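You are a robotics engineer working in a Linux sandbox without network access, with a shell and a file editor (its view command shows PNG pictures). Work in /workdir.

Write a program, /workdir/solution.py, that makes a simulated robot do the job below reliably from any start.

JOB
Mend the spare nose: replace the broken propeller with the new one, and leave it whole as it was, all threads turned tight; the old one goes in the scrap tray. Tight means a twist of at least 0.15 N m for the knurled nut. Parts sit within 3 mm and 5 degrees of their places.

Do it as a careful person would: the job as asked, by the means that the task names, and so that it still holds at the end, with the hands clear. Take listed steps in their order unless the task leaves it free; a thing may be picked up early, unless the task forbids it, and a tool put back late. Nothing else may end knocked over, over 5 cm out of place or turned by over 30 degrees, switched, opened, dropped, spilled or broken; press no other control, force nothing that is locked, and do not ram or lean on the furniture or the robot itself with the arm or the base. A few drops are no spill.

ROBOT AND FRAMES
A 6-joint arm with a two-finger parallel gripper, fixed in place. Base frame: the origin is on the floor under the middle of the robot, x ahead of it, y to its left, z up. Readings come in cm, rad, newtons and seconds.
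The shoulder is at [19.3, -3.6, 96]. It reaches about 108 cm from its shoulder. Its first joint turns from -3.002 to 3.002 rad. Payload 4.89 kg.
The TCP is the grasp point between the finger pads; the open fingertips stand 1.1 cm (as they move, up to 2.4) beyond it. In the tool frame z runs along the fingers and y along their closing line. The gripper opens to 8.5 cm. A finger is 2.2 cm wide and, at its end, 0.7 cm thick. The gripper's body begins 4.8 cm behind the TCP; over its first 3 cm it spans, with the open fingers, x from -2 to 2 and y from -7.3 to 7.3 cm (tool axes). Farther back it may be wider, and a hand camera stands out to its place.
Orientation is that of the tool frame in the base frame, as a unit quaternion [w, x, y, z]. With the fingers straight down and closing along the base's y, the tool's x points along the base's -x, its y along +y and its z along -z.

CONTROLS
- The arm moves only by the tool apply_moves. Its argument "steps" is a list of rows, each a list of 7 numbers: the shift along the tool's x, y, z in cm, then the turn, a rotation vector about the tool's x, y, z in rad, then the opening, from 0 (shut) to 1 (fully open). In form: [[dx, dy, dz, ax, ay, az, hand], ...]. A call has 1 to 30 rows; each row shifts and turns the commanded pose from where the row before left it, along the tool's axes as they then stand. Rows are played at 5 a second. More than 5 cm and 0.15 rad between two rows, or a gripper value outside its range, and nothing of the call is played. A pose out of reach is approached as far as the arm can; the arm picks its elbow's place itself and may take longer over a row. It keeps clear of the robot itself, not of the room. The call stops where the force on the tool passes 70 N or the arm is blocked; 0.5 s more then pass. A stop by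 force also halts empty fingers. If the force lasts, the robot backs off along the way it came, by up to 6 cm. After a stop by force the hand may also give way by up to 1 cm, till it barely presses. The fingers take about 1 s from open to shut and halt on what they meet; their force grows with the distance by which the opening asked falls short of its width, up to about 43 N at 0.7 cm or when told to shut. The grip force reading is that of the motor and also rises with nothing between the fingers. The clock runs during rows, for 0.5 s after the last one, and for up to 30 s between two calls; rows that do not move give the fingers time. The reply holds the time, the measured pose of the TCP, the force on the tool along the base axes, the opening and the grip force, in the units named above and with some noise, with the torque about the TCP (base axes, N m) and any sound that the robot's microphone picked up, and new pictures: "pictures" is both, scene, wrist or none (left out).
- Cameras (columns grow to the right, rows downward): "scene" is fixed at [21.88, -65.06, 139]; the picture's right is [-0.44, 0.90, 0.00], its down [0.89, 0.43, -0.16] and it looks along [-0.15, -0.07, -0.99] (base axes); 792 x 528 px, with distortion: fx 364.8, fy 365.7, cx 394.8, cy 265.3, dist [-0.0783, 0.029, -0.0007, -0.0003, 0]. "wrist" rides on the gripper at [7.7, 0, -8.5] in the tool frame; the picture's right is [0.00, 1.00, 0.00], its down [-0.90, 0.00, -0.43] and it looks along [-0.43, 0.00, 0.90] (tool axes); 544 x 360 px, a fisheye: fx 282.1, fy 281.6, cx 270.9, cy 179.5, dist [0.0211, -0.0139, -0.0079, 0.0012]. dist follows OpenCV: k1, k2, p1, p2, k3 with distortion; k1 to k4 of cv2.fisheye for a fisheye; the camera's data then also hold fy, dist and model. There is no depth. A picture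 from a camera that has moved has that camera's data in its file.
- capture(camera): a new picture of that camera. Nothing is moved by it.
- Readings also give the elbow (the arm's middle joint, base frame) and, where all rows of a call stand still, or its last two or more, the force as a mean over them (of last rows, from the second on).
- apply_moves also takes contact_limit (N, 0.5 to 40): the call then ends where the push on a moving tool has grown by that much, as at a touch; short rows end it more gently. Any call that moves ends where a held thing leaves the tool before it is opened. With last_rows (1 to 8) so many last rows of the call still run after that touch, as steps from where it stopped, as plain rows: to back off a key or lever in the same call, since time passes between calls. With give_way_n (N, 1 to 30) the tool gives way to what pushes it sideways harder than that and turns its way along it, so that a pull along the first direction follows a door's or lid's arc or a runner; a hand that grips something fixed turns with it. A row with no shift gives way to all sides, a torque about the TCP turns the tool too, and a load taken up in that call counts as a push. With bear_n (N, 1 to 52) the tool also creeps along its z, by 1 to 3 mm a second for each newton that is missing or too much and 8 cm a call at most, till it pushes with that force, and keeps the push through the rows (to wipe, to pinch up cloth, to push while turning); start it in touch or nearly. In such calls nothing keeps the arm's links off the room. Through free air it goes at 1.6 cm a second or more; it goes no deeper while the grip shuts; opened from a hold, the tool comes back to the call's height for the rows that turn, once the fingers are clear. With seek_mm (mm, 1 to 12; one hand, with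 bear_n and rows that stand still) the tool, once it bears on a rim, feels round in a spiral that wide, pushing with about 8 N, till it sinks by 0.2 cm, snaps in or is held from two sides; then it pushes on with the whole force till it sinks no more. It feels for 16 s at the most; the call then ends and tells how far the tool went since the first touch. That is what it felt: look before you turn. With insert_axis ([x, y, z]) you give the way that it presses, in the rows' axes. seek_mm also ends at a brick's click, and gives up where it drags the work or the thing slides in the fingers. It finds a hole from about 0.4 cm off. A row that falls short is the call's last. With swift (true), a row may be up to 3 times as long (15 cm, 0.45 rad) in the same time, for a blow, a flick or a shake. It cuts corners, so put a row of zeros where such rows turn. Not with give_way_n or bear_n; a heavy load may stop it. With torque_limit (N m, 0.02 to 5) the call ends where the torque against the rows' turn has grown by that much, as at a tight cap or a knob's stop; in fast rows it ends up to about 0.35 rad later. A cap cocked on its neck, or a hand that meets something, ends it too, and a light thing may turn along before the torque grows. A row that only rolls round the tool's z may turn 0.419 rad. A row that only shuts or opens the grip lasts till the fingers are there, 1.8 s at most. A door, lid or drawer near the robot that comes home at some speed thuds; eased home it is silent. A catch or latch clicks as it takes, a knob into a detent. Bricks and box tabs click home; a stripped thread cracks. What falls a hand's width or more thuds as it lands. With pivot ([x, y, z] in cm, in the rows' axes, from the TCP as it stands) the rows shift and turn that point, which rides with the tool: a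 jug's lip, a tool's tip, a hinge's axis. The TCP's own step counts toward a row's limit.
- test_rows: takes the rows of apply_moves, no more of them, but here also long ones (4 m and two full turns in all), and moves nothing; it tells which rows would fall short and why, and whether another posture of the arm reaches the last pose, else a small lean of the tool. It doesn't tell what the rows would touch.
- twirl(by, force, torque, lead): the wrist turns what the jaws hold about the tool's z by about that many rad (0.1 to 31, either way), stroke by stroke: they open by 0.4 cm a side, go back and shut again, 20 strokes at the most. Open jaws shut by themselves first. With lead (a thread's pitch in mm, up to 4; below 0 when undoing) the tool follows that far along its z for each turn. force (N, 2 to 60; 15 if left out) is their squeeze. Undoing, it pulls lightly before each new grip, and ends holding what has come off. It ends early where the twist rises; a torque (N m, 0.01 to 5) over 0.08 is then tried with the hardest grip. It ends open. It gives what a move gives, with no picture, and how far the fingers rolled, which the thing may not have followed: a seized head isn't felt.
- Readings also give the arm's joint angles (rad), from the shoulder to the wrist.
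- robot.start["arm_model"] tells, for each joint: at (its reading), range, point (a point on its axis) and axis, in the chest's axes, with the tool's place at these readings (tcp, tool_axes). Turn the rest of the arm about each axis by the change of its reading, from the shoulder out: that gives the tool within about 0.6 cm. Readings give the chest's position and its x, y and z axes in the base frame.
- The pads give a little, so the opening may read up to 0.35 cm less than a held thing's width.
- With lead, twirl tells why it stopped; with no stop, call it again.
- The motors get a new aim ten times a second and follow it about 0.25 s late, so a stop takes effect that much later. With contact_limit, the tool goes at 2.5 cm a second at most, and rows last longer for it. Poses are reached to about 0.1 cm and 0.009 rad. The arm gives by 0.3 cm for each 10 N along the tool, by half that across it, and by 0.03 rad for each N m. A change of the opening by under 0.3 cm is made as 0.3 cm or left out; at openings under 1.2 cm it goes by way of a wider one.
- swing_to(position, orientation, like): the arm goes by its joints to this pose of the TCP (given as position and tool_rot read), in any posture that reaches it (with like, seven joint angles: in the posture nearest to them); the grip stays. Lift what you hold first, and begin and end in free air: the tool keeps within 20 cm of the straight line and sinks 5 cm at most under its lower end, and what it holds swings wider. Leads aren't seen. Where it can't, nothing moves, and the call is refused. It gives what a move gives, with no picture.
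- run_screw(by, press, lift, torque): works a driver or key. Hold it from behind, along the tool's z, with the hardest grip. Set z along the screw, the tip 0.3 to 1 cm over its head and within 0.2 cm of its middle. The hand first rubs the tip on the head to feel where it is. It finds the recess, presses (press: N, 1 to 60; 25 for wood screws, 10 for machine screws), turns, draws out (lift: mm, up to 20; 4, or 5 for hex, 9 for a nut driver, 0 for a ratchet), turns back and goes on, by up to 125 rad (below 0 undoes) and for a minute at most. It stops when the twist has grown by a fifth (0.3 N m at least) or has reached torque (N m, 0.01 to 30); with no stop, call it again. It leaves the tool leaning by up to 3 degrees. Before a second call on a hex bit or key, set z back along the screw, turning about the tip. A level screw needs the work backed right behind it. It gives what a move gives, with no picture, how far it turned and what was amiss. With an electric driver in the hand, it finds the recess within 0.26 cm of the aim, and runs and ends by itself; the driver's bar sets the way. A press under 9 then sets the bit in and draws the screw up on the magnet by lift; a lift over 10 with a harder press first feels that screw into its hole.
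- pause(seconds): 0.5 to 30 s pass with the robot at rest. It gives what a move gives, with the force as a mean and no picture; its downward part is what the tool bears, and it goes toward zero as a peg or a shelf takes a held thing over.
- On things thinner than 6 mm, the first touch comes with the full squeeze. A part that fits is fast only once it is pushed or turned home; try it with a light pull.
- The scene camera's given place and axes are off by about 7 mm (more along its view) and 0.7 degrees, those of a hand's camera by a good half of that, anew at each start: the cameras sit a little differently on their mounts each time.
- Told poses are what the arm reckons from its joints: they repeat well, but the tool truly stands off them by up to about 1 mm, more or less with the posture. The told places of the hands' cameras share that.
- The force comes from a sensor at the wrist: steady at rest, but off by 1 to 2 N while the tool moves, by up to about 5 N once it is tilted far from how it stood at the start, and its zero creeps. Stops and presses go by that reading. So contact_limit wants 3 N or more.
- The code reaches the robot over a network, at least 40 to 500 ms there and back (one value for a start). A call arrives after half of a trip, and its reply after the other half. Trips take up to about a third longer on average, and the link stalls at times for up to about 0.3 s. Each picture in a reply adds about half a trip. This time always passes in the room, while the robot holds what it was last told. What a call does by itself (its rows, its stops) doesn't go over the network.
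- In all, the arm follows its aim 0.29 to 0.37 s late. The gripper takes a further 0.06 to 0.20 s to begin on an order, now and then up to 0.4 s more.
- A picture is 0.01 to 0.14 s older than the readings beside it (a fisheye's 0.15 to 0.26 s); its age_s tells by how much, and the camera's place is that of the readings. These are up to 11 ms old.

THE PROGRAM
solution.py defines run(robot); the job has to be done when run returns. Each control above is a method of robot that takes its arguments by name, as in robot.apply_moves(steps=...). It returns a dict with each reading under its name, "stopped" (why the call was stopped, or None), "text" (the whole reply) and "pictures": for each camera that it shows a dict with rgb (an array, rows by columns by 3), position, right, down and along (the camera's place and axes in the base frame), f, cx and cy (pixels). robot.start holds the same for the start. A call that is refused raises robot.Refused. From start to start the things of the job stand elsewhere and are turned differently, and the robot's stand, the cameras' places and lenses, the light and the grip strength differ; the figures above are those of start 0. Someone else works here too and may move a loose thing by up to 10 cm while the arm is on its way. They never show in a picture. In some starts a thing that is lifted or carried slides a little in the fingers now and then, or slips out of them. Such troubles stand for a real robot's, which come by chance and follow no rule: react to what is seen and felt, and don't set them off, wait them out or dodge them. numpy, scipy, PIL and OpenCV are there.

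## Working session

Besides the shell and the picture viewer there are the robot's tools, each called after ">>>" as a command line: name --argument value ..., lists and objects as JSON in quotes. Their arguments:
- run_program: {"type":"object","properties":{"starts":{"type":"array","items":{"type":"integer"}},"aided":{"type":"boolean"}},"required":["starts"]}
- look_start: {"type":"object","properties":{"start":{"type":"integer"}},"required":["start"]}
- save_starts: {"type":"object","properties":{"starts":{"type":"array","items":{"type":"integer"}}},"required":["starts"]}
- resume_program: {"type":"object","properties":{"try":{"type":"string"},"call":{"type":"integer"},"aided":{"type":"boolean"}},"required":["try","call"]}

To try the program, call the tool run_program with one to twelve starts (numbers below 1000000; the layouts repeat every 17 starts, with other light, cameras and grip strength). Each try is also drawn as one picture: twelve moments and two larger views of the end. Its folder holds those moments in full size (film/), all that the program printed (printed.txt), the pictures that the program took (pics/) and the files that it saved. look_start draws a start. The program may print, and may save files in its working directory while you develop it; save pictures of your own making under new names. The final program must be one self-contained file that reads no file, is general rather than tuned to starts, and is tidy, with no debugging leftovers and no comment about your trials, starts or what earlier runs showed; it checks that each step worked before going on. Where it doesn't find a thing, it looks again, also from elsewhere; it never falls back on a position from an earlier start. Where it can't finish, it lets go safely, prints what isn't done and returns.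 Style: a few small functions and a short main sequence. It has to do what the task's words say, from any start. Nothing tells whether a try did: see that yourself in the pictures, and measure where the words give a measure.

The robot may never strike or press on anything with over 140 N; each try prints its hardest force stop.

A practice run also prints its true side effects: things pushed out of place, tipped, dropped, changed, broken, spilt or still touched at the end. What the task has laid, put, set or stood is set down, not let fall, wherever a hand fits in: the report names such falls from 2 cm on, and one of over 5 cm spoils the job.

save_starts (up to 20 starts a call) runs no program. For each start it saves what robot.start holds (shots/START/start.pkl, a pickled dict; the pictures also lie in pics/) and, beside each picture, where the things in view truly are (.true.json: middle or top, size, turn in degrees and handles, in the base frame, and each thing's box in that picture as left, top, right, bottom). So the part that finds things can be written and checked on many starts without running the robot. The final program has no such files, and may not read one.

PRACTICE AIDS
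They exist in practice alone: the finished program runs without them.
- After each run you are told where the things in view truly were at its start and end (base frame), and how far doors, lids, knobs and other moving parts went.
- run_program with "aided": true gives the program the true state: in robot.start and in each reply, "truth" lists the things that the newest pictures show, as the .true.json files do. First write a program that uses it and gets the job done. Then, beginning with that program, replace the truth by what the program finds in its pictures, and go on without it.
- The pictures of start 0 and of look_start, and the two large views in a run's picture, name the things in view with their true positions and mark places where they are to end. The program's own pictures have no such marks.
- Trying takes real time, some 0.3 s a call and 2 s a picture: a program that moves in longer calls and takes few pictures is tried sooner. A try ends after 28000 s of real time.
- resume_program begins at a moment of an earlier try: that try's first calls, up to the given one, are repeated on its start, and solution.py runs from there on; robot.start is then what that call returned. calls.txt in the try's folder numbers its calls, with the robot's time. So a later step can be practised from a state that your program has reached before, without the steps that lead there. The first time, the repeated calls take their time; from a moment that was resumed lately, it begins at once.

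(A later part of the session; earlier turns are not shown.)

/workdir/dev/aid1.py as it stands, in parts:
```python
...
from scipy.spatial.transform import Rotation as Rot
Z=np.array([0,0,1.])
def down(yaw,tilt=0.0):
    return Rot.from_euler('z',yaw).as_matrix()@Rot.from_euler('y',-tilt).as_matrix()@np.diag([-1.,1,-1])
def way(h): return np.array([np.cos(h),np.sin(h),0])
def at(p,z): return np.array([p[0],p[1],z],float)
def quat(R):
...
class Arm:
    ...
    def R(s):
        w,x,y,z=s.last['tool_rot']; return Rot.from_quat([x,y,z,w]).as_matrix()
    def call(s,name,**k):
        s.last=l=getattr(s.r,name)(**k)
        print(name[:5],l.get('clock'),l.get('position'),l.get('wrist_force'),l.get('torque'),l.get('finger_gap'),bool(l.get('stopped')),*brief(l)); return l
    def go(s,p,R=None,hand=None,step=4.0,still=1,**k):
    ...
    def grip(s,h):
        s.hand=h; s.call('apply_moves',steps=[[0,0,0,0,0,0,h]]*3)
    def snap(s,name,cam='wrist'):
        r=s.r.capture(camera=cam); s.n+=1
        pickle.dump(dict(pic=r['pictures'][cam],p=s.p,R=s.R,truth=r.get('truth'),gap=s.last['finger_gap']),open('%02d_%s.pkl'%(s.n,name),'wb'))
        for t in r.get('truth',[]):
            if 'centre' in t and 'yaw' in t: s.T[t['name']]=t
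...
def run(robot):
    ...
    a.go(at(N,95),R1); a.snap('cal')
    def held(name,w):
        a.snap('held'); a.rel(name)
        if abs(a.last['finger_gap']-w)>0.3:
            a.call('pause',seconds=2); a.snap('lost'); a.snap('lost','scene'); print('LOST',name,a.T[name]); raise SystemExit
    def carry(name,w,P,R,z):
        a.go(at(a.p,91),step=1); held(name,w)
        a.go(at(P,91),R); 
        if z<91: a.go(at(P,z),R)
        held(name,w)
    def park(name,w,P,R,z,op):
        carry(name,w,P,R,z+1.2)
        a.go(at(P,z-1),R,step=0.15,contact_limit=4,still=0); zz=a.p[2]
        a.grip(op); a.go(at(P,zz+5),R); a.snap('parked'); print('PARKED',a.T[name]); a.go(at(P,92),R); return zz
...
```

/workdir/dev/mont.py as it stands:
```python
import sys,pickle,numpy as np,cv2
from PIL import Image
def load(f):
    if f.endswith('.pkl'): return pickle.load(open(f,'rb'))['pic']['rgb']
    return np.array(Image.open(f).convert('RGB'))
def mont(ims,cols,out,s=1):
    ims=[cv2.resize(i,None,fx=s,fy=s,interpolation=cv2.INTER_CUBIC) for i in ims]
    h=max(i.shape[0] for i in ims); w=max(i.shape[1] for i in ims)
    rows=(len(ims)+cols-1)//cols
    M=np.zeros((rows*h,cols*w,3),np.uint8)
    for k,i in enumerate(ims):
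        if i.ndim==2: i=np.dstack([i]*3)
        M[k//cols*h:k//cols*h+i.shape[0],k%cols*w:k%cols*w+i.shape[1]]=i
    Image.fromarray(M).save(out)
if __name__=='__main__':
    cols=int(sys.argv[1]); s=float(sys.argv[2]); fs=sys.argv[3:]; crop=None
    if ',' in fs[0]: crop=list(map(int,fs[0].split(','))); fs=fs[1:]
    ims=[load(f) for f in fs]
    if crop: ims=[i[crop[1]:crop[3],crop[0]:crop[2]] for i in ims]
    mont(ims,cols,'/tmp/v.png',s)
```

>>> run_program --starts '[1,2,3,4]' --aided true

```text
start 1: the program ran to its end; ended at 629 s after 162 calls; force stops 0; side effects: none; picture: runs/015_start1/film.png
truly, at the start (base frame, cm): new propeller middle [31.0, -53.7, 76.5], turned -45.0 degrees; spinner cone middle [24.0, -67.8, 86.8], turned -135.0 degrees; broken propeller middle [23.0, -68.8, 83.9], turned -135.0 degrees; scrap tray top [9.8, -77.5, 74.4], turned -114.0 degrees; red tape gun middle [40.8, -44.4, 76.9], turned -43.0 degrees
truly, at the end (base frame, cm): new propeller middle [24.0, -67.8, 83.9], turned -135.0 degrees; spinner cone middle [24.0, -67.8, 86.8], turned -135.0 degrees; broken propeller middle [11.0, -78.0, 74.9], turned -24.0 degrees; scrap tray top [9.8, -77.5, 74.4], turned -114.0 degrees; scrap tray middle [9.8, -77.5, 75.3], turned -114.0 degrees; propeller leaflet middle [43.2, -85.9, 87.3], turned -136.0 degrees; red tape gun middle [40.8, -44.4, 76.9], turned -43.0 degrees
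truly, parts that move: brown carton right bottom flap turns from 90 (shut) to 0 (open) degrees: -0 at the start, -0 to -0 on the way, -0 at the end; brown carton right wall turns from 90 (shut) to 0 (open) degrees: 2 at the start, 2 to 2 on the way, 2 at the end; brown carton right top flap turns from 90 (shut) to 0 (open) degrees: -0 at the start, -0 to -0 on the way, -0 at the end; brown carton back wall turns from 90 (shut) to 0 (open) degrees: 178 at the start, 178 to 178 on the way, 178 at the end; brown carton back top flap turns from 90 (shut) to 0 (open) degrees: 0 at the start, 0 to 0 on the way, 0 at the end; brown carton back bottom flap turns from 90 (shut) to 0 (open) degrees: 0 at the start, 0 to 0 on the way, 0 at the end
-0.02] 2.37 False
   INHAND knurled nut [0.04 0.01 2.  ] tilt 0 yaw 45.0 heading -135
apply 420.1 [23.98, -67.81, 91.0] [0.0, -0.2, 0.4] [0.01, 0.0, 0.0] 2.37 False
apply 421.5 [23.99, -67.83, 90.18] [0.2, -0.3, 0.4] [0.04, 0.04, -0.01] 2.37 False
   INHAND knurled nut [ 0.04 -0.01  1.98] tilt 0 yaw 45.0 heading -135
apply 426.2 [23.93, -67.82, 88.19] [0.0, -0.3, 0.8] [0.09, 0.04, 0.0] 2.37 True
   INHAND knurled nut [0.07 0.04 1.99] tilt 0 yaw 45.0 heading -135
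twirl 491.6 [23.93, -67.8, 88.12] [0.4, -0.1, 0.9] [-0.01, 0.04, 0.0] 3.59 False fingers rolled: 17.453 strokes: 7
twirl 556.4 [23.95, -67.78, 88.06] [0.3, 0.0, 0.6] [0.01, 0.03, -0.01] 3.59 False fingers rolled: 15.708 strokes: 6
twirl 593.0 [23.94, -67.78, 88.06] [0.2, -0.1, 0.4] [0.01, 0.05, 0.0] 3.59 True fingers rolled: 4.73 strokes: 4 stopped: the twist at the wrist rose to the torque asked for
apply 595.1 [23.95, -67.81, 93.04] [0.5, 0.2, 0.4] [-0.01, 0.1, -0.01] 3.87 False
{'name': 'new propeller', 'centre': [24.0, -67.8, 83.9], 'size': [20.3, 2.0, 1.0], 'yaw': -135.0, 'tilt': 0, 'foot_top_z': [83.4, 84.4]} {'name': 'knurled nut', 'centre': [24.0, -67.8, 85.6], 'size': [2.5, 2.4, 1.0], 'yaw': 44.0, 'tilt': 0, 'foot_top_z': [85.1, 86.1]}
apply 597.0 [23.97, -67.8, 91.93] [0.2, -0.1, 1.1] [0.0, 0.05, 0.0] 3.87 False
apply 599.0 [9.33, -62.11, 92.05] [0.4, -0.4, 0.5] [0.08, 0.07, -0.03] 5.28 False
apply 601.4 [9.32, -62.1, 82.59] [0.4, 0.2, 0.7] [-0.04, 0.07, -0.01] 5.28 False
apply 605.0 [9.32, -62.09, 77.6] [0.5, -0.2, 1.1] [0.02, 0.07, -0.01] 5.28 False
apply 607.3 [9.31, -62.08, 77.61] [0.5, -0.3, 1.1] [0.04, 0.08, 0.0] 4.0 False
   INHAND spinner cone [-0.02  0.01  0.51] tilt 0 yaw -135.0 heading -135
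apply 611.8 [9.33, -62.06, 91.07] [0.0, -0.1, -0.1] [0.0, 0.03, -0.03] 4.0 False
   INHAND spinner cone [-0.05  0.01  0.57] tilt 0 yaw -135.0 heading -135
apply 614.3 [24.07, -67.83, 91.05] [-0.1, 0.1, 0.4] [-0.03, -0.01, -0.01] 4.0 False
apply 615.7 [23.99, -67.8, 90.17] [0.3, 0.2, 0.7] [-0.03, 0.05, 0.0] 4.0 False
   INHAND spinner cone [0.01 0.   0.47] tilt 1 yaw -135.0 heading -135
apply 621.2 [23.94, -67.78, 87.46] [0.6, -0.4, 1.2] [0.05, 0.04, 0.01] 4.0 True
   INHAND spinner cone [-0.04 -0.01  0.56] tilt 0 yaw -135.0 heading -135
apply 624.3 [23.98, -67.78, 87.34] [-0.1, 5.7, 23.9] [0.24, 0.04, -0.01] 4.0 False heard: snap
apply 626.7 [23.98, -67.82, 87.24] [0.0, -0.3, 0.9] [0.05, 0.01, 0.0] 5.56 False
apply 628.7 [23.96, -67.82, 99.01] [0.1, 0.0, 0.4] [-0.01, 0.05, -0.01] 5.56 False

start 2: the program ran to its end; ended at 343 s after 103 calls; force stops 0; side effects: none; picture: runs/015_start2/film.png
truly, at the start (base frame, cm): new propeller middle [59.9, -31.0, 76.5], turned 0.0 degrees; spinner cone middle [64.9, -46.0, 86.8], turned -90.0 degrees; broken propeller middle [64.9, -47.3, 83.9], turned -90.0 degrees; scrap tray top [62.9, -69.5, 74.4], turned -90.0 degrees; red tape gun middle [60.3, -17.6, 76.9], turned 2.0 degrees; brown carton back bottom flap middle [49.5, 4.3, 75.0], turned to 0.0 degrees (shut 90.0, open 0.0); brown carton back wall middle [57.4, 4.3, 75.0], turned to 178.0 degrees (shut 90.0, open 0.0); brown carton back top flap middle [65.3, 4.3, 75.0], turned to 0.0 degrees (shut 90.0, open 0.0); brown carton front bottom flap middle [49.5, 17.8, 74.2], turned to 0.0 degrees (shut 90.0, open 0.0); brown carton middle [57.4, 17.8, 74.2], turned -90.0 degrees
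truly, at the end (base frame, cm): new propeller middle [61.7, -36.0, 74.5], turned 0.0 degrees; thick washer middle [50.5, -47.7, 75.1], turned -90.0 degrees; knurled nut middle [50.6, -42.8, 75.3], turned 90.0 degrees; spinner cone middle [50.5, -52.2, 77.1], turned -90.0 degrees; propeller leaflet middle [89.2, -51.0, 87.3], turned -95.0 degrees; scrap tray middle [62.9, -69.5, 75.3], turned -90.0 degrees; red tape gun middle [60.3, -17.6, 76.9], turned 2.0 degrees
truly, parts that move: brown carton back bottom flap turns from 90 (shut) to 0 (open) degrees: 0 at the start, 0 to 0 on the way, 0 at the end; brown carton back wall turns from 90 (shut) to 0 (open) degrees: 178 at the start, 178 to 178 on the way, 178 at the end; brown carton back top flap turns from 90 (shut) to 0 (open) degrees: 0 at the start, 0 to 0 on the way, 0 at the end; brown carton front bottom flap turns from 90 (shut) to 0 (open) degrees: 0 at the start, 0 to 0 on the way, 0 at the end; brown carton right bottom flap turns from 90 (shut) to 0 (open) degrees: -0 at the start, -0 to -0 on the way, -0 at the end; brown carton right wall turns from 90 (shut) to 0 (open) degrees: 2 at the start, 2 to 2 on the way, 2 at the end; brown carton right top flap turns from 90 (shut) to 0 (open) degrees: -0 at the start, -0 to -0 on the way, -0 at the end
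89 False
apply 294.1 [64.84, -46.04, 90.04] [0.7, 0.3, 0.1] [-0.04, 0.12, -0.03] 1.89 False
apply 295.3 [64.85, -46.04, 91.03] [0.3, -0.2, -0.2] [0.04, 0.04, -0.04] 1.89 False
apply 298.9 [62.74, -69.34, 94.85] [0.3, 0.4, 0.1] [-0.04, 0.04, -0.01] 1.89 False
apply 301.1 [62.88, -69.44, 91.14] [0.5, -0.5, 0.3] [0.08, 0.07, 0.0] 1.89 False
   INHAND broken propeller [-1.21 -0.07  2.05] tilt 0 yaw 0.0 heading 0
apply 302.6 [62.95, -69.54, 90.95] [0.2, 0.6, 0.4] [-0.08, 0.02, -0.01] 1.89 False
apply 304.5 [62.87, -69.49, 78.25] [0.1, 0.2, 1.0] [-0.02, 0.03, -0.02] 1.89 False
   INHAND broken propeller [-1.22 -0.02  2.05] tilt 0 yaw 0.0 heading 0
apply 308.0 [62.88, -69.44, 76.97] [0.3, -0.4, 1.5] [0.03, 0.04, 0.0] 1.89 True
apply 309.8 [62.88, -69.44, 76.96] [0.1, -0.2, 1.1] [0.04, 0.02, 0.0] 3.13 False
apply 311.2 [62.89, -69.48, 81.92] [0.1, -0.4, -0.5] [0.05, 0.02, -0.02] 3.13 False
PARKED {'name': 'broken propeller', 'centre': [64.1, -69.5, 74.9], 'size': [17.6, 2.0, 1.0], 'yaw': 0.0, 'tilt': 0, 'foot_top_z': [74.4, 75.4]}
apply 313.2 [62.87, -69.43, 92.02] [1.1, -0.8, -0.2] [0.11, 0.13, -0.02] 3.13 False
apply 316.6 [64.87, -46.06, 92.03] [-0.2, -0.1, -0.1] [0.04, -0.03, 0.0] 3.13 False
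apply 318.1 [64.87, -46.08, 92.04] [-0.1, 0.1, -0.3] [0.01, -0.01, 0.0] 3.13 False
apply 321.5 [59.92, -30.98, 92.02] [0.6, -0.3, -0.3] [0.04, 0.11, -0.01] 3.6 False
apply 323.4 [59.91, -30.93, 83.64] [0.4, -0.7, 0.6] [0.11, 0.05, -0.01] 3.6 False
apply 326.9 [59.86, -31.09, 78.56] [0.4, -0.3, 0.2] [0.05, 0.05, -0.02] 3.6 False
apply 329.0 [59.88, -31.02, 78.56] [0.2, 2.3, 0.8] [0.11, 0.01, -0.01] 1.89 False
   INHAND new propeller [-0.03  0.02  2.06] tilt 0 yaw 0.0 heading 0
apply 331.6 [59.87, -31.12, 80.5] [-0.2, -0.2, -0.6] [0.04, -0.03, -0.02] 1.89 False
apply 334.9 [59.83, -31.08, 90.94] [0.7, 0.1, -0.4] [-0.01, 0.11, -0.01] 1.89 False
   INHAND new propeller [-0.08 -0.02  2.04] tilt 0 yaw 0.0 heading 0
apply 337.1 [62.28, -38.11, 90.98] [0.3, -0.2, 0.7] [0.02, 0.04, -0.02] 0.0 True heard: thud stopped in row 6: the held thing left the tool; the commanded pose is now the measured one
apply 339.3 [64.89, -46.02, 90.12] [0.3, 0.0, 0.6] [-0.01, 0.03, -0.01] 0.0 False
   INHAND new propeller [ 9.98 -3.16 15.65] tilt 180 yaw 0.0 heading -90
pause 342.2 [64.89, -46.02, 90.13] [0.3, 0.0, 0.3] [0.0, 0.04, -0.01] 0.0 False
LOST new propeller {'name': 'new propeller', 'centre': [61.7, -36.0, 74.5], 'size': [20.3, 2.0, 1.0], 'yaw': 0.0, 'tilt': 180, 'foot_top_z': [74.0, 75.0]}

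start 3: the program crashed; ended at 288 s after 73 calls; force stops 0; side effects: prop broken is still touched; picture: runs/015_start3/film.png
truly, at the start (base frame, cm): new propeller middle [27.5, -71.4, 76.5], turned -45.0 degrees; spinner cone middle [20.4, -85.5, 86.8], turned -135.0 degrees; broken propeller middle [19.5, -86.4, 83.9], turned -135.0 degrees; scrap tray top [-1.1, -94.4, 74.4], turned -124.0 degrees
truly, at the end (base frame, cm): new propeller middle [27.5, -71.4, 76.5], turned -45.0 degrees; thick washer middle [9.0, -76.6, 75.1], turned -135.0 degrees; knurled nut middle [12.7, -73.0, 75.3], turned 45.0 degrees; spinner cone middle [5.7, -79.8, 77.1], turned -135.0 degrees; broken propeller middle [9.7, -91.4, 90.8], turned -83.0 degrees; scrap tray top [-1.1, -94.4, 74.4], turned -124.0 degrees; scrap tray middle [-1.1, -94.4, 75.3], turned -124.0 degrees; propeller leaflet middle [36.0, -103.8, 87.3], turned -133.0 degrees; red tape gun middle [37.2, -62.1, 76.9], turned -43.0 degrees
truly, parts that move: brown carton right wall turns from 90 (shut) to 0 (open) degrees: 2 at the start, 2 to 2 on the way, 2 at the end
08, -0.1, 0.0] 3.56 False
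apply 258.5 [20.39, -85.51, 87.02] [-0.7, 0.1, 0.9] [-0.03, -0.1, 0.0] 2.08 False
apply 261.4 [20.32, -85.49, 90.0] [-0.4, 0.0, 0.1] [-0.02, -0.07, -0.02] 2.08 False
apply 262.6 [20.32, -85.5, 90.99] [0.1, 0.0, 0.6] [-0.02, 0.0, -0.01] 2.08 False
   INHAND thick washer [0.05 0.04 2.29] tilt 0 yaw -136.0 heading -135
apply 264.5 [8.98, -76.61, 91.09] [0.3, -0.1, 0.5] [0.02, 0.03, -0.02] 2.08 False
apply 266.3 [9.0, -76.59, 78.43] [-0.4, 0.3, 0.6] [-0.05, -0.07, -0.01] 2.08 False
   INHAND thick washer [-0.01  0.    2.23] tilt 0 yaw -135.0 heading -135
apply 269.2 [8.98, -76.58, 77.43] [-0.6, 0.0, 1.1] [-0.02, -0.1, 0.01] 2.08 True
apply 270.8 [8.99, -76.58, 77.43] [-0.3, 0.4, 0.3] [-0.05, -0.07, 0.01] 3.41 False
apply 272.1 [9.06, -76.51, 82.4] [-0.5, 0.4, 0.1] [-0.07, -0.07, -0.02] 3.41 False
PARKED {'name': 'thick washer', 'centre': [9.0, -76.6, 75.1], 'size': [2.2, 2.1, 0.7], 'yaw': -135.0, 'tilt': 0, 'foot_top_z': [74.8, 75.5]}
apply 273.9 [9.05, -76.48, 92.04] [-0.2, 0.5, 0.0] [-0.08, -0.05, 0.0] 3.41 False
apply 275.7 [20.45, -85.47, 90.84] [-0.5, 0.7, 0.7] [-0.11, -0.08, -0.02] 3.41 False
apply 278.8 [20.43, -85.5, 86.01] [-0.6, 0.0, 0.6] [-0.01, -0.09, -0.01] 3.41 False
apply 280.8 [20.4, -85.48, 86.03] [-1.6, 1.3, 0.8] [-0.03, -0.02, -0.02] 1.87 False
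apply 284.5 [20.4, -85.49, 89.89] [-0.5, 0.2, -0.7] [-0.04, -0.1, -0.02] 1.87 False
apply 285.7 [20.39, -85.49, 91.03] [0.1, 0.3, -0.2] [-0.07, 0.01, -0.02] 1.87 False
apply 287.8 [9.43, -89.99, 92.86] [-0.5, 0.1, 0.1] [-0.02, -0.08, 0.01] 1.87 False out of reach, approached as far as the arm can: row 7 (row 7: joint 3 at its end (1 is at the shoulder); short by 0.7 cm and 0.052 rad)
Traceback (most recent call last):
  File "solution.py", line 107, in run
    a.go(at(a.p,91)); a.go(at(T['centre'],95),down(ty)); a.snap('tray'); T=a.T['scrap tray']; ty=np.radians(T['yaw']+90)
                      ~~~~^^^^^^^^^^^^^^^^^^^^^^^^^^^^^
  File "solution.py", line 41, in go
    if not s.last['stopped'] and (np.linalg.norm(s.p-p)>1 or Rot.from_matrix(s.R.T@R).magnitude()>0.1): raise RuntimeError('not reached')
                                                                                                        ^^^^^^^^^^^^^^^^^^^^^^^^^^^^^^^^^
RuntimeError: not reached

start 4: the program crashed; ended at 579 s after 162 calls; force stops 0; side effects: none; picture: runs/015_start4/film.png
truly, at the start (base frame, cm): new propeller middle [59.9, -31.0, 76.5], turned 0.0 degrees; spinner cone middle [64.9, -46.0, 86.8], turned -90.0 degrees; broken propeller middle [64.9, -47.3, 83.9], turned -90.0 degrees; scrap tray top [62.8, -68.8, 74.4], turned -97.0 degrees
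truly, at the end (base frame, cm): new propeller middle [64.9, -46.0, 83.9], turned -90.0 degrees; spinner cone middle [64.9, -46.0, 86.8], turned -77.0 degrees; broken propeller middle [63.9, -69.0, 74.9], turned -7.0 degrees; scrap tray top [62.8, -68.8, 74.4], turned -97.0 degrees; propeller leaflet middle [89.2, -39.0, 87.3], turned -96.0 degrees; scrap tray middle [62.8, -68.8, 75.3], turned -97.0 degrees; red tape gun middle [60.3, -17.6, 76.9], turned 2.0 degrees
truly, parts that move: brown carton right bottom flap turns from 90 (shut) to 0 (open) degrees: -0 at the start, -0 to -0 on the way, -0 at the end; brown carton back wall turns from 90 (shut) to 0 (open) degrees: 178 at the start, 178 to 178 on the way, 178 at the end; brown carton back top flap turns from 90 (shut) to 0 (open) degrees: 0 at the start, 0 to 0 on the way, 0 at the end; brown carton back bottom flap turns from 90 (shut) to 0 (open) degrees: 0 at the start, 0 to 0 on the way, 0 at the end; brown carton right wall turns from 90 (shut) to 0 (open) degrees: 2 at the start, 2 to 2 on the way, 2 at the end; brown carton right top flap turns from 90 (shut) to 0 (open) degrees: -0 at the start, -0 to -0 on the way, -0 at the end
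, -0.2, 0.8] [-0.03, -0.03, 0.02] 3.6 True fingers rolled: 4.294 strokes: 4 stopped: the twist at the wrist rose to the torque asked for
apply 550.4 [64.92, -45.98, 93.04] [-0.2, 0.1, 0.2] [-0.04, -0.03, 0.01] 3.88 False
{'name': 'new propeller', 'centre': [64.9, -46.0, 83.9], 'size': [20.3, 2.0, 1.0], 'yaw': -90.0, 'tilt': 0, 'foot_top_z': [83.4, 84.4]} {'name': 'knurled nut', 'centre': [64.9, -46.0, 85.6], 'size': [2.5, 2.4, 1.0], 'yaw': 91.0, 'tilt': 0, 'foot_top_z': [85.1, 86.1]}
apply 551.8 [64.93, -45.99, 91.98] [-0.1, -0.1, 0.8] [-0.02, 0.0, 0.02] 3.88 False
apply 553.5 [50.42, -52.17, 92.07] [0.0, -0.2, 1.0] [-0.02, 0.0, 0.03] 5.28 False
apply 555.3 [50.55, -52.18, 82.56] [0.0, 0.1, 1.2] [-0.05, -0.01, 0.03] 5.28 False
apply 558.4 [50.49, -52.2, 77.56] [-0.3, 0.0, 1.2] [-0.04, -0.05, 0.04] 5.28 False
apply 560.2 [50.49, -52.2, 77.58] [-0.2, 0.0, 1.5] [-0.05, -0.04, 0.04] 3.88 False
   INHAND spinner cone [ 0.   -0.09  0.48] tilt 0 yaw -77.0 heading -90
apply 564.1 [50.52, -52.29, 91.03] [-0.8, -0.4, 0.7] [0.02, -0.12, 0.03] 3.88 False
   INHAND spinner cone [ 0.09 -0.12  0.53] tilt 0 yaw -77.0 heading -90
apply 566.3 [64.95, -46.04, 91.03] [-0.9, -0.3, 0.5] [0.0, -0.13, 0.03] 3.88 False
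apply 567.4 [64.84, -46.03, 90.19] [-0.1, -0.3, 1.4] [-0.01, 0.0, 0.03] 3.88 False
   INHAND spinner cone [ 0.03 -0.04  0.49] tilt 1 yaw -78.0 heading -90
apply 572.5 [64.91, -46.03, 87.44] [0.2, 0.2, 1.4] [-0.07, -0.08, 0.02] 3.88 True
   INHAND spinner cone [ 0.03 -0.01  0.44] tilt 1 yaw -77.0 heading -90
apply 575.0 [64.94, -45.99, 87.27] [-1.2, 4.1, 24.1] [0.07, -0.02, -0.01] 3.88 False heard: snap
apply 577.6 [64.95, -45.99, 87.28] [-0.4, -0.1, 0.6] [-0.03, -0.08, 0.03] 5.6 False
apply 579.3 [64.84, -46.07, 98.83] [-0.2, 0.0, 0.0] [-0.03, -0.03, 0.04] 5.6 False
Traceback (most recent call last):
  File "solution.py", line 120, in run
    a.grip(0.66); a.go(at(N,100)); a.snap('end')
                  ~~~~^^^^^^^^^^^
  File "solution.py", line 41, in go
    if not s.last['stopped'] and (np.linalg.norm(s.p-p)>1 or Rot.from_matrix(s.R.T@R).magnitude()>0.1): raise RuntimeError('not reached')
                                                                                                        ^^^^^^^^^^^^^^^^^^^^^^^^^^^^^^^^^
RuntimeError: not reached
```

```bash
cd /workdir; for s in 2 4; do echo == $s; grep -E 'INHAND|TIP|twirl|heard|sank' runs/015_start$s/printed.txt | sed 's/   INHAND //' | cut -c1-150 | head -34; done; ls runs/015_start2/*.pkl | tail -5; python3 dev/mont.py 2 1.5 runs/015_start2/*near.pkl $(ls runs/015_start2/*held.pkl | tail -2) $(ls runs/015_start2/*lost.pkl | head -1)
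```

```text
== 2
spinner cone [-0.02 -0.04  0.62] tilt 0 yaw -90.0 heading -90
apply 29.6 [64.84, -45.96, 89.01] [0.7, 0.4, -0.6] [-0.06, 0.09, -0.02] 4.0 False heard: pop
spinner cone [-0.02  0.02  0.58] tilt 0 yaw -90.0 heading -90
spinner cone [ 0.08 -0.01  0.65] tilt 0 yaw -90.0 heading -90
TIP 89.35
twirl 129.9 [64.96, -45.95, 87.7] [-0.8, 0.2, 0.4] [-0.01, -0.1, -0.02] 3.6 False fingers rolled: -15.184 strokes: 6
twirl 193.1 [64.95, -45.97, 87.97] [0.1, -0.1, -0.4] [0.02, 0.02, -0.02] 3.6 False fingers rolled: -12.566 strokes: 5
twirl 239.5 [64.96, -45.92, 88.68] [-0.5, -0.1, -0.1] [0.01, -0.07, -0.01] 2.36 True fingers rolled: -9.425 strokes: 4 stopped: it has come off its th
knurled nut [-0.03  0.05  2.  ] tilt 0 yaw -75.0 heading 105
knurled nut [-0.01 -0.06  1.73] tilt 0 yaw 90.0 heading -90
thick washer [ 0.04 -0.02  2.2 ] tilt 0 yaw -90.0 heading -90
thick washer [ 0.07 -0.03  2.18] tilt 1 yaw -90.0 heading -90
broken propeller [-1.21 -0.07  2.05] tilt 0 yaw 0.0 heading 0
broken propeller [-1.22 -0.02  2.05] tilt 0 yaw 0.0 heading 0
new propeller [-0.03  0.02  2.06] tilt 0 yaw 0.0 heading 0
new propeller [-0.08 -0.02  2.04] tilt 0 yaw 0.0 heading 0
apply 337.1 [62.28, -38.11, 90.98] [0.3, -0.2, 0.7] [0.02, 0.04, -0.02] 0.0 True heard: thud stopped in row 6: the held thing left the tool; the comma
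new propeller [ 9.98 -3.16 15.65] tilt 180 yaw 0.0 heading -90
== 4
spinner cone [ 0.07 -0.04  0.63] tilt 0 yaw -90.0 heading -90
apply 29.0 [64.86, -46.05, 89.0] [-0.3, 0.6, -0.3] [-0.1, -0.06, 0.01] 4.0 False heard: pop
spinner cone [ 0.15 -0.06  0.63] tilt 0 yaw -90.0 heading -90
spinner cone [0.06 0.   0.53] tilt 0 yaw -78.0 heading -90
TIP 89.27
twirl 124.4 [64.95, -45.86, 87.52] [0.0, 0.6, 0.5] [-0.11, -0.01, 0.01] 3.6 False fingers rolled: -15.184 strokes: 6
twirl 186.9 [64.95, -45.87, 87.74] [0.6, 0.0, 0.9] [-0.03, 0.08, 0.01] 3.6 False fingers rolled: -12.566 strokes: 5
twirl 232.1 [64.95, -45.84, 88.39] [-0.2, 0.1, 0.2] [-0.03, -0.04, 0.0] 2.36 True fingers rolled: -9.425 strokes: 4 stopped: it has come off its threa
knurled nut [0.06 0.06 1.71] tilt 0 yaw -75.0 heading 105
knurled nut [ 0.   -0.03  1.67] tilt 0 yaw 90.0 heading -90
thick washer [ 0.01 -0.04  2.23] tilt 0 yaw -90.0 heading -90
thick washer [-0.03 -0.08  2.23] tilt 0 yaw -90.0 heading -90
broken propeller [-1.08 -0.1   1.95] tilt 0 yaw -7.0 heading -7
broken propeller [-1.13 -0.04  2.03] tilt 1 yaw -7.0 heading -7
new propeller [-0.01 -0.06  2.07] tilt 0 yaw 0.0 heading 0
new propeller [ 0.02 -0.09  2.02] tilt 1 yaw 0.0 heading 0
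new propeller [-0.05 -0.05  1.79] tilt 1 yaw -90.0 heading -90
apply 336.7 [64.91, -45.91, 85.71] [0.2, -0.3, 1.7] [-0.02, 0.0, 0.03] 1.88 True the tool went since the first touch: [0.0, 0.07, -3.48] stopped in ro
new propeller [-0.1  -0.    1.81] tilt 0 yaw -90.0 heading -90
thick washer [ 0.03 -0.01  2.13] tilt 0 yaw -90.0 heading -90
thick washer [0.05 0.   2.16] tilt 0 yaw -90.0 heading -90
thick washer [-0.01 -0.08  2.2 ] tilt 0 yaw -90.0 heading -90
thick washer [ 0.07 -0.03  2.14] tilt 0 yaw -90.0 heading -90
knurled nut [ 0.01 -0.02  1.81] tilt 0 yaw 90.0 heading -90
knurled nut [ 0.03 -0.01  1.82] tilt 0 yaw 90.0 heading -90
knurled nut [ 0.01 -0.01  1.78] tilt 0 yaw 90.0 heading -90
knurled nut [-0.06 -0.07  1.84] tilt 0 yaw 90.0 heading -90
twirl 449.7 [64.98, -45.9, 87.76] [0.1, 0.1, 0.5] [-0.05, 0.03, 0.02] 3.6 False fingers rolled: 17.628 strokes: 7
twirl 512.8 [64.98, -45.91, 87.48] [0.0, 0.2, 0.4] [-0.07, 0.0, 0.02] 3.6 False fingers rolled: 15.708 strokes: 6
twirl 548.5 [64.99, -45.91, 87.37] [-0.1, -0.2, 0.8] [-0.03, -0.03, 0.02] 3.6 True fingers rolled: 4.294 strokes: 4 stopped: the twist at the wrist ro
spinner cone [ 0.   -0.09  0.48] tilt 0 yaw -77.0 heading -90
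spinner cone [ 0.09 -0.12  0.53] tilt 0 yaw -77.0 heading -90
spinner cone [ 0.03 -0.04  0.49] tilt 1 yaw -78.0 heading -90
spinner cone [ 0.03 -0.01  0.44] tilt 1 yaw -77.0 heading -90
runs/015_start2/28_grip.pkl
runs/015_start2/29_held.pkl
runs/015_start2/30_held.pkl
runs/015_start2/31_lost.pkl
runs/015_start2/32_lost.pkl
```

View /tmp/v.png

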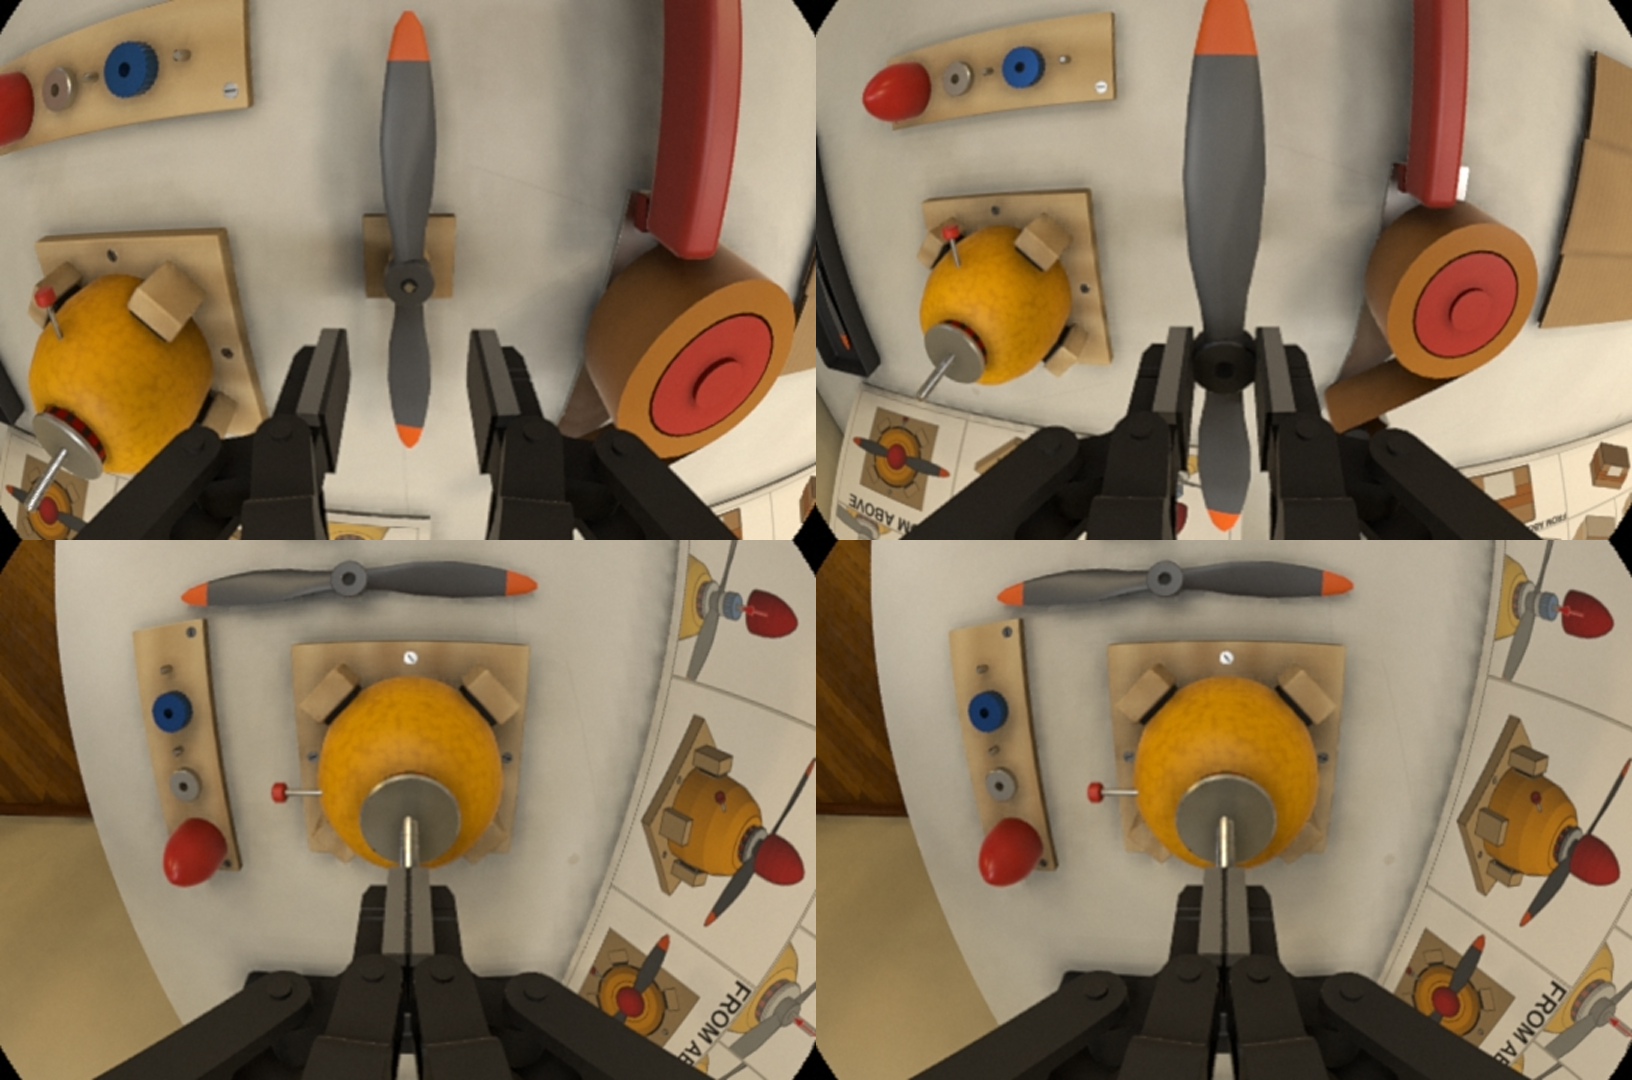

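```bash
cd /workdir; python3 - <<'EOF'
s=open('dev/aid1.py').read()
s=s.replace("Z=np.array([0,0,1.])\n","Z=np.array([0,0,1.])\nimport builtins\nLOG=open('log.txt','w')\ndef print(*a): builtins.print(*a,file=LOG,flush=True)\n",1)
s=s.replace("a.go(at(a.p,91)); a.go(at(T['centre'],95),down(ty)); a.snap('tray'); T=a.T['scrap tray']; ty=np.radians(T['yaw']+90)\n        park('broken propeller',1.9,T['centre'],down(ty),77,0.36)",
"""a.go(at(a.p,91)); held('broken propeller',1.9)
        C=np.array(T['centre']); W=at(C,0)-[6,0,0]; W=np.array([6,0,0])+W*min(1,84/np.linalg.norm(W))
        a.go(at(W,91),down(ty)); a.snap('tray'); held('broken propeller',1.9); T=a.T['scrap tray']; ty=np.radians(T['yaw']+90)
        P=at(T['centre'],77)-2.5*way(ty); out=way(np.arctan2(P[1],P[0]-6))
        for lean in (0,0.12,0.24,0.36,0.48):
            RT=down(ty); RT=RT@Rot.from_rotvec([-lean*np.sign(RT[:,1]@out),0,0]).as_matrix()
            r=robot.test_rows(steps=[[*map(float,a.R.T@(at(P+1.5*out,82)-a.p)),*map(float,Rot.from_matrix(a.R.T@RT).as_rotvec()),0]])
            print(lean,{k:v for k,v in r.items() if k!='pictures'})
            if 'short by' not in r['text']: break
        P=P-2*RT[:,2]+2*np.array([0,0,-1])
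        a.go(at(P,82),RT,contact_limit=8); held('broken propeller',1.9)
        a.go(at(P,75.5),RT,step=0.3,contact_limit=4,still=0); a.grip(0.34); a.go(at(P,82),RT); a.snap('intray'); print('PARKED',a.T['broken propeller']); a.go(at(W,91),down(ty))""")
s=s.replace("a.grip(0.66); a.go(at(N,100)); a.snap('end')","a.call('apply_moves',steps=[[0,0,0,0,0,0,0]]*8,bear_n=1); a.grip(0.66); a.go(at(N,95)); a.snap('end')")
s=s.replace("    def held(name,w):","    def held(name,w):").replace("print('LOST',name,a.T[name]); raise SystemExit","builtins.print('LOST',name,a.p,a.T[name]); raise SystemExit")
s=s.replace("a.go(at(P,91),R); \n","held2(name,w,at(P,91),R)\n").replace("    def carry(","    def held2(name,w,P,R):\n        a.go(P,R)\n        if a.last['finger_gap']<1: held(name,w)\n    def carry(")
open('dev/aid2.py','w').write(s)
EOF
cp dev/aid2.py solution.py; python3 -c "import ast;ast.parse(open('solution.py').read())"
```

```text
(no output)
```

>>> run_program --starts '[15,6,10,5,7,8,9,11]' --aided true

```text
start 15: the program ran to its end; ended at 657 s after 168 calls; force stops 0; side effects: none; picture: runs/016_start15/film.png
truly, at the start (base frame, cm): new propeller middle [27.5, -71.4, 76.5], turned -45.0 degrees; spinner cone middle [20.4, -85.5, 86.8], turned -135.0 degrees; broken propeller middle [19.5, -86.4, 83.9], turned -135.0 degrees; scrap tray top [6.9, -97.5, 74.4], turned -130.0 degrees; brown carton back wall middle [50.7, -44.7, 75.0], turned to 178.0 degrees (shut 90.0, open 0.0); brown carton back bottom flap middle [45.1, -39.1, 75.0], turned to 0.0 degrees (shut 90.0, open 0.0); brown carton right wall middle [48.7, -46.6, 74.4], turned to 2.0 degrees (shut 90.0, open 0.0); brown carton back top flap middle [56.3,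 -50.3, 75.0], turned to 0.0 degrees (shut 90.0, open 0.0); brown carton front bottom flap middle [54.6, -29.5, 74.2], turned to 0.0 degrees (shut 90.0, open 0.0); brown carton left wall middle [62.2, -33.2, 74.8], turned to 2.0 degrees (shut 90.0, open 0.0); brown carton left bottom flap middle [56.8, -27.9, 74.8], turned to 0.0 degrees (shut 90.0, open 0.0); brown carton front top flap middle [65.8, -40.7, 74.2], turned to 0.0 degrees (shut 90.0, open 0.0); brown carton left top flap middle [67.5, -38.5, 74.8], turned to 0.0 degrees (shut 90.0, open 0.0); red tape gun middle [37.2, -62.1, 76.9], turned -43.0 degrees; motor box middle [65.7, -16.9, 75.8], turned -51.0 degrees
truly, at the end (base frame, cm): new propeller middle [20.4, -85.4, 83.9], turned -135.0 degrees; spinner cone middle [20.4, -85.5, 86.8], turned -135.0 degrees; broken propeller middle [5.9, -97.1, 74.9], turned -40.0 degrees; scrap tray top [6.9, -97.5, 74.4], turned -130.0 degrees; scrap tray middle [6.9, -97.5, 75.3], turned -130.0 degrees; propeller leaflet middle [38.4, -110.7, 87.3], turned -143.0 degrees; red tape gun middle [37.2, -62.1, 76.9], turned -43.0 degrees
truly, parts that move: brown carton back wall turns from 90 (shut) to 0 (open) degrees: 178 at the start, 178 to 178 on the way, 178 at the end; brown carton back bottom flap turns from 90 (shut) to 0 (open) degrees: 0 at the start, 0 to 0 on the way, 0 at the end; brown carton right wall turns from 90 (shut) to 0 (open) degrees: 2 at the start, 2 to 2 on the way, 2 at the end; brown carton back top flap turns from 90 (shut) to 0 (open) degrees: 0 at the start, 0 to 0 on the way, 0 at the end; brown carton front bottom flap turns from 90 (shut) to 0 (open) degrees: 0 at the start, 0 to 0 on the way, 0 at the end; brown carton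 left wall turns from 90 (shut) to 0 (open) degrees: 2 at the start, 2 to 2 on the way, 2 at the end; brown carton left bottom flap turns from 90 (shut) to 0 (open) degrees: 0 at the start, 0 to 0 on the way, 0 at the end; brown carton front top flap turns from 90 (shut) to 0 (open) degrees: 0 at the start, 0 to 0 on the way, 0 at the end

start 6: the program ran to its end; ended at 573 s after 166 calls; force stops 0; side effects: none; picture: runs/016_start6/film.png
truly, at the start (base frame, cm): new propeller middle [27.5, -71.4, 76.5], turned -45.0 degrees; spinner cone middle [20.4, -85.5, 86.8], turned -135.0 degrees; broken propeller middle [19.5, -86.4, 83.9], turned -135.0 degrees; scrap tray top [12.5, -96.4, 74.4], turned -127.0 degrees
truly, at the end (base frame, cm): new propeller middle [20.4, -85.5, 83.9], turned -135.0 degrees; spinner cone middle [20.4, -85.5, 86.8], turned -135.0 degrees; broken propeller middle [11.5, -95.8, 74.9], turned -37.0 degrees; scrap tray top [12.5, -96.4, 74.4], turned -127.0 degrees; scrap tray middle [12.5, -96.4, 75.3], turned -127.0 degrees; propeller leaflet middle [44.1, -105.8, 87.3], turned -130.0 degrees; red tape gun middle [37.2, -62.1, 76.9], turned -43.0 degrees
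truly, parts that move: brown carton back wall turns from 90 (shut) to 0 (open) degrees: 178 at the start, 178 to 178 on the way, 178 at the end; brown carton back bottom flap turns from 90 (shut) to 0 (open) degrees: 0 at the start, 0 to 0 on the way, 0 at the end; brown carton right wall turns from 90 (shut) to 0 (open) degrees: 2 at the start, 2 to 2 on the way, 2 at the end; brown carton right top flap turns from 90 (shut) to 0 (open) degrees: -0 at the start, -0 to -0 on the way, -0 at the end; brown carton right bottom flap turns from 90 (shut) to 0 (open) degrees: -0 at the start, -0 to -0 on the way, -0 at the end; brown carton back top flap turns from 90 (shut) to 0 (open) degrees: 0 at the start, 0 to 0 on the way, 0 at the end

start 10: the program crashed; ended at 0 s after 1 calls; force stops 0; side effects: none; picture: runs/016_start10/film.png
truly, at the start (base frame, cm): new propeller middle [34.6, -57.2, 76.5], turned -45.0 degrees; spinner cone middle [27.5, -71.4, 86.8], turned -135.0 degrees; broken propeller middle [26.5, -72.3, 83.9], turned -135.0 degrees; scrap tray top [9.9, -75.3, 74.4], turned -144.0 degrees
truly, at the end (base frame, cm): new propeller middle [34.6, -57.2, 76.5], turned -45.0 degrees; spinner cone middle [27.5, -71.4, 86.8], turned -135.0 degrees; broken propeller middle [26.5, -72.3, 83.9], turned -135.0 degrees; scrap tray top [9.9, -75.3, 74.4], turned -144.0 degrees
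Traceback (most recent call last):
  File "solution.py", line 63, in run
    a.call('swing_to',position=p.tolist(),orientation=quat(R),like=q.tolist())
    ~~~~~~^^^^^^^^^^^^^^^^^^^^^^^^^^^^^^^^^^^^^^^^^^^^^^^^^^^^^^^^^^^^^^^^^^^^
  File "solution.py", line 30, in call
    s.last=l=getattr(s.r,name)(**k)
             ~~~~~~~~~~~~~~~~~^^^^^
Refused: it found no way there; nothing moved

start 5: the program ran to its end; ended at 580 s after 163 calls; force stops 0; side effects: none; picture: runs/016_start5/film.png
truly, at the start (base frame, cm): new propeller middle [31.0, -53.7, 76.5], turned -45.0 degrees; spinner cone middle [24.0, -67.8, 86.8], turned -135.0 degrees; broken propeller middle [23.0, -68.8, 83.9], turned -135.0 degrees; scrap tray top [6.9, -82.3, 74.4], turned -107.0 degrees; red tape gun middle [40.8, -44.4, 76.9], turned -43.0 degrees
truly, at the end (base frame, cm): new propeller middle [24.0, -67.8, 83.9], turned -135.0 degrees; spinner cone middle [24.0, -67.8, 86.8], turned -135.0 degrees; broken propeller middle [5.8, -82.0, 74.9], turned -17.0 degrees; scrap tray top [6.9, -82.3, 74.4], turned -107.0 degrees; propeller leaflet middle [39.7, -86.8, 87.3], turned -138.0 degrees; scrap tray middle [6.9, -82.3, 75.3], turned -107.0 degrees; red tape gun middle [40.8, -44.4, 76.9], turned -43.0 degrees
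truly, parts that move: brown carton right wall turns from 90 (shut) to 0 (open) degrees: 2 at the start, 2 to 2 on the way, 2 at the end; brown carton right top flap turns from 90 (shut) to 0 (open) degrees: -0 at the start, -0 to -0 on the way, -0 at the end; brown carton back wall turns from 90 (shut) to 0 (open) degrees: 178 at the start, 178 to 178 on the way, 178 at the end; brown carton back top flap turns from 90 (shut) to 0 (open) degrees: 0 at the start, 0 to 0 on the way, 0 at the end; brown carton right bottom flap turns from 90 (shut) to 0 (open) degrees: -0 at the start, -0 to -0 on the way, -0 at the end; brown carton back bottom flap turns from 90 (shut) to 0 (open) degrees: 0 at the start, 0 to 0 on the way, 0 at the end

start 7: the program ran to its end; ended at 616 s after 163 calls; force stops 0; side effects: none; picture: runs/016_start7/film.png
truly, at the start (base frame, cm): new propeller middle [54.9, -26.0, 76.5], turned 0.0 degrees; spinner cone middle [59.9, -41.0, 86.8], turned -90.0 degrees; broken propeller middle [59.9, -42.3, 83.9], turned -90.0 degrees; scrap tray top [49.5, -59.1, 74.4], turned -87.0 degrees; scrap tray middle [49.5, -59.1, 75.3], turned -87.0 degrees
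truly, at the end (base frame, cm): new propeller middle [60.0, -41.0, 83.9], turned -90.0 degrees; spinner cone middle [59.9, -41.0, 86.8], turned -106.0 degrees; broken propeller middle [48.3, -59.2, 74.9], turned 3.0 degrees; scrap tray top [49.5, -59.1, 74.4], turned -87.0 degrees; scrap tray middle [49.5, -59.1, 75.3], turned -87.0 degrees; propeller leaflet middle [89.1, -40.0, 87.3], turned -79.0 degrees; red tape gun middle [55.3, -12.6, 76.9], turned 2.0 degrees
truly, parts that move: brown carton right bottom flap turns from 90 (shut) to 0 (open) degrees: -0 at the start, -0 to -0 on the way, -0 at the end; brown carton right wall turns from 90 (shut) to 0 (open) degrees: 2 at the start, 2 to 2 on the way, 2 at the end; brown carton back wall turns from 90 (shut) to 0 (open) degrees: 178 at the start, 178 to 178 on the way, 178 at the end; brown carton back top flap turns from 90 (shut) to 0 (open) degrees: 0 at the start, 0 to 0 on the way, 0 at the end; brown carton back bottom flap turns from 90 (shut) to 0 (open) degrees: 0 at the start, 0 to 0 on the way, 0 at the end; brown carton right top flap turns from 90 (shut) to 0 (open) degrees: -0 at the start, -0 to -0 on the way, -0 at the end

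start 8: the program ran to its end; ended at 643 s after 164 calls; force stops 0; side effects: none; picture: runs/016_start8/film.png
truly, at the start (base frame, cm): new propeller middle [59.9, -31.0, 76.5], turned 0.0 degrees; spinner cone middle [64.9, -46.0, 86.8], turned -90.0 degrees; broken propeller middle [64.9, -47.3, 83.9], turned -90.0 degrees; scrap tray top [63.7, -67.7, 74.4], turned -89.0 degrees; red tape gun middle [60.3, -17.6, 76.9], turned 2.0 degrees; brown carton back wall middle [57.4, 4.3, 75.0], turned to 178.0 degrees (shut 90.0, open 0.0); brown carton back bottom flap middle [49.5, 4.3, 75.0], turned to 0.0 degrees (shut 90.0, open 0.0); brown carton back top flap middle [65.3, 4.3, 75.0], turned to 0.0 degrees (shut 90.0, open 0.0)
truly, at the end (base frame, cm): new propeller middle [65.0, -46.0, 83.9], turned -90.0 degrees; spinner cone middle [64.9, -46.0, 86.8], turned -89.0 degrees; broken propeller middle [62.5, -67.8, 74.9], turned 1.0 degrees; scrap tray top [63.7, -67.7, 74.4], turned -89.0 degrees; scrap tray middle [63.7, -67.7, 75.3], turned -89.0 degrees; red tape gun middle [60.3, -17.6, 76.9], turned 2.0 degrees; propeller leaflet middle [97.0, -34.8, 87.3], turned -91.0 degrees
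truly, parts that move: brown carton back wall turns from 90 (shut) to 0 (open) degrees: 178 at the start, 178 to 178 on the way, 178 at the end; brown carton back bottom flap turns from 90 (shut) to 0 (open) degrees: 0 at the start, 0 to 0 on the way, 0 at the end; brown carton back top flap turns from 90 (shut) to 0 (open) degrees: 0 at the start, 0 to 0 on the way, 0 at the end; brown carton right wall turns from 90 (shut) to 0 (open) degrees: 2 at the start, 2 to 2 on the way, 2 at the end; brown carton right top flap turns from 90 (shut) to 0 (open) degrees: -0 at the start, -0 to -0 on the way, -0 at the end; brown carton right bottom flap turns from 90 (shut) to 0 (open) degrees: -0 at the start, -0 to -0 on the way, -0 at the end

start 9: the program ran to its end; ended at 580 s after 165 calls; force stops 0; side effects: none; picture: runs/016_start9/film.png
truly, at the start (base frame, cm): new propeller middle [27.5, -71.4, 76.5], turned -45.0 degrees; spinner cone middle [20.4, -85.5, 86.8], turned -135.0 degrees; broken propeller middle [19.5, -86.4, 83.9], turned -135.0 degrees; scrap tray top [1.2, -92.2, 74.4], turned -120.0 degrees; brown carton back bottom flap middle [45.1, -39.1, 75.0], turned to 0.0 degrees (shut 90.0, open 0.0); brown carton back wall middle [50.7, -44.7, 75.0], turned to 178.0 degrees (shut 90.0, open 0.0); brown carton front bottom flap middle [54.6, -29.5, 74.2], turned to 0.0 degrees (shut 90.0, open 0.0)
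truly, at the end (base frame, cm): new propeller middle [20.4, -85.5, 83.9], turned -135.0 degrees; spinner cone middle [20.4, -85.5, 86.8], turned -135.0 degrees; broken propeller middle [0.1, -91.7, 74.9], turned -30.0 degrees; propeller leaflet middle [36.4, -106.8, 87.3], turned -151.0 degrees; scrap tray middle [1.2, -92.2, 75.3], turned -120.0 degrees; red tape gun middle [37.2, -62.1, 76.9], turned -43.0 degrees
truly, parts that move: brown carton back bottom flap turns from 90 (shut) to 0 (open) degrees: 0 at the start, 0 to 0 on the way, 0 at the end; brown carton back wall turns from 90 (shut) to 0 (open) degrees: 178 at the start, 178 to 178 on the way, 178 at the end; brown carton front bottom flap turns from 90 (shut) to 0 (open) degrees: 0 at the start, 0 to 0 on the way, 0 at the end; brown carton back top flap turns from 90 (shut) to 0 (open) degrees: 0 at the start, 0 to 0 on the way, 0 at the end; brown carton right wall turns from 90 (shut) to 0 (open) degrees: 2 at the start, 2 to 2 on the way, 2 at the end; brown carton right top flap turns from 90 (shut) to 0 (open) degrees: -0 at the start, -0 to -0 on the way, -0 at the end; brown carton right bottom flap turns from 90 (shut) to 0 (open) degrees: -0 at the start, -0 to -0 on the way, -0 at the end

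start 11: the program ran to its end; ended at 243 s after 48 calls; force stops 0; side effects: none; picture: runs/016_start11/film.png
truly, at the start (base frame, cm): new propeller middle [31.0, -67.8, 76.5], turned -45.0 degrees; spinner cone middle [24.0, -82.0, 86.8], turned -135.0 degrees; broken propeller middle [23.0, -82.9, 83.9], turned -135.0 degrees; scrap tray top [4.9, -90.6, 74.4], turned -124.0 degrees; red tape gun middle [40.8, -58.6, 76.9], turned -43.0 degrees; brown carton back bottom flap middle [48.6, -35.5, 75.0], turned to 0.0 degrees (shut 90.0, open 0.0)
truly, at the end (base frame, cm): new propeller middle [31.0, -67.8, 76.5], turned -45.0 degrees; thick washer middle [24.0, -82.0, 84.7], turned -135.0 degrees; knurled nut middle [20.0, -74.2, 74.5], turned 81.0 degrees; spinner cone middle [9.5, -76.3, 77.1], turned -135.0 degrees; broken propeller middle [23.0, -82.9, 83.9], turned -135.0 degrees; scrap tray top [4.9, -90.6, 74.4], turned -124.0 degrees; scrap tray middle [4.9, -90.6, 75.3], turned -124.0 degrees; red tape gun middle [40.8, -58.6, 76.9], turned -43.0 degrees; propeller leaflet middle [32.6, -105.7, 87.3], turned -146.0 degrees
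truly, parts that move: brown carton back bottom flap turns from 90 (shut) to 0 (open) degrees: 0 at the start, 0 to 0 on the way, 0 at the end
LOST knurled nut [ 16.76 -70.71  90.9 ] {'name': 'knurled nut', 'centre': [20.0, -74.2, 74.5], 'size': [2.5, 2.4, 1.0], 'yaw': 81.0, 'tilt': 0, 'foot_top_z': [74.0, 75.0]}
```

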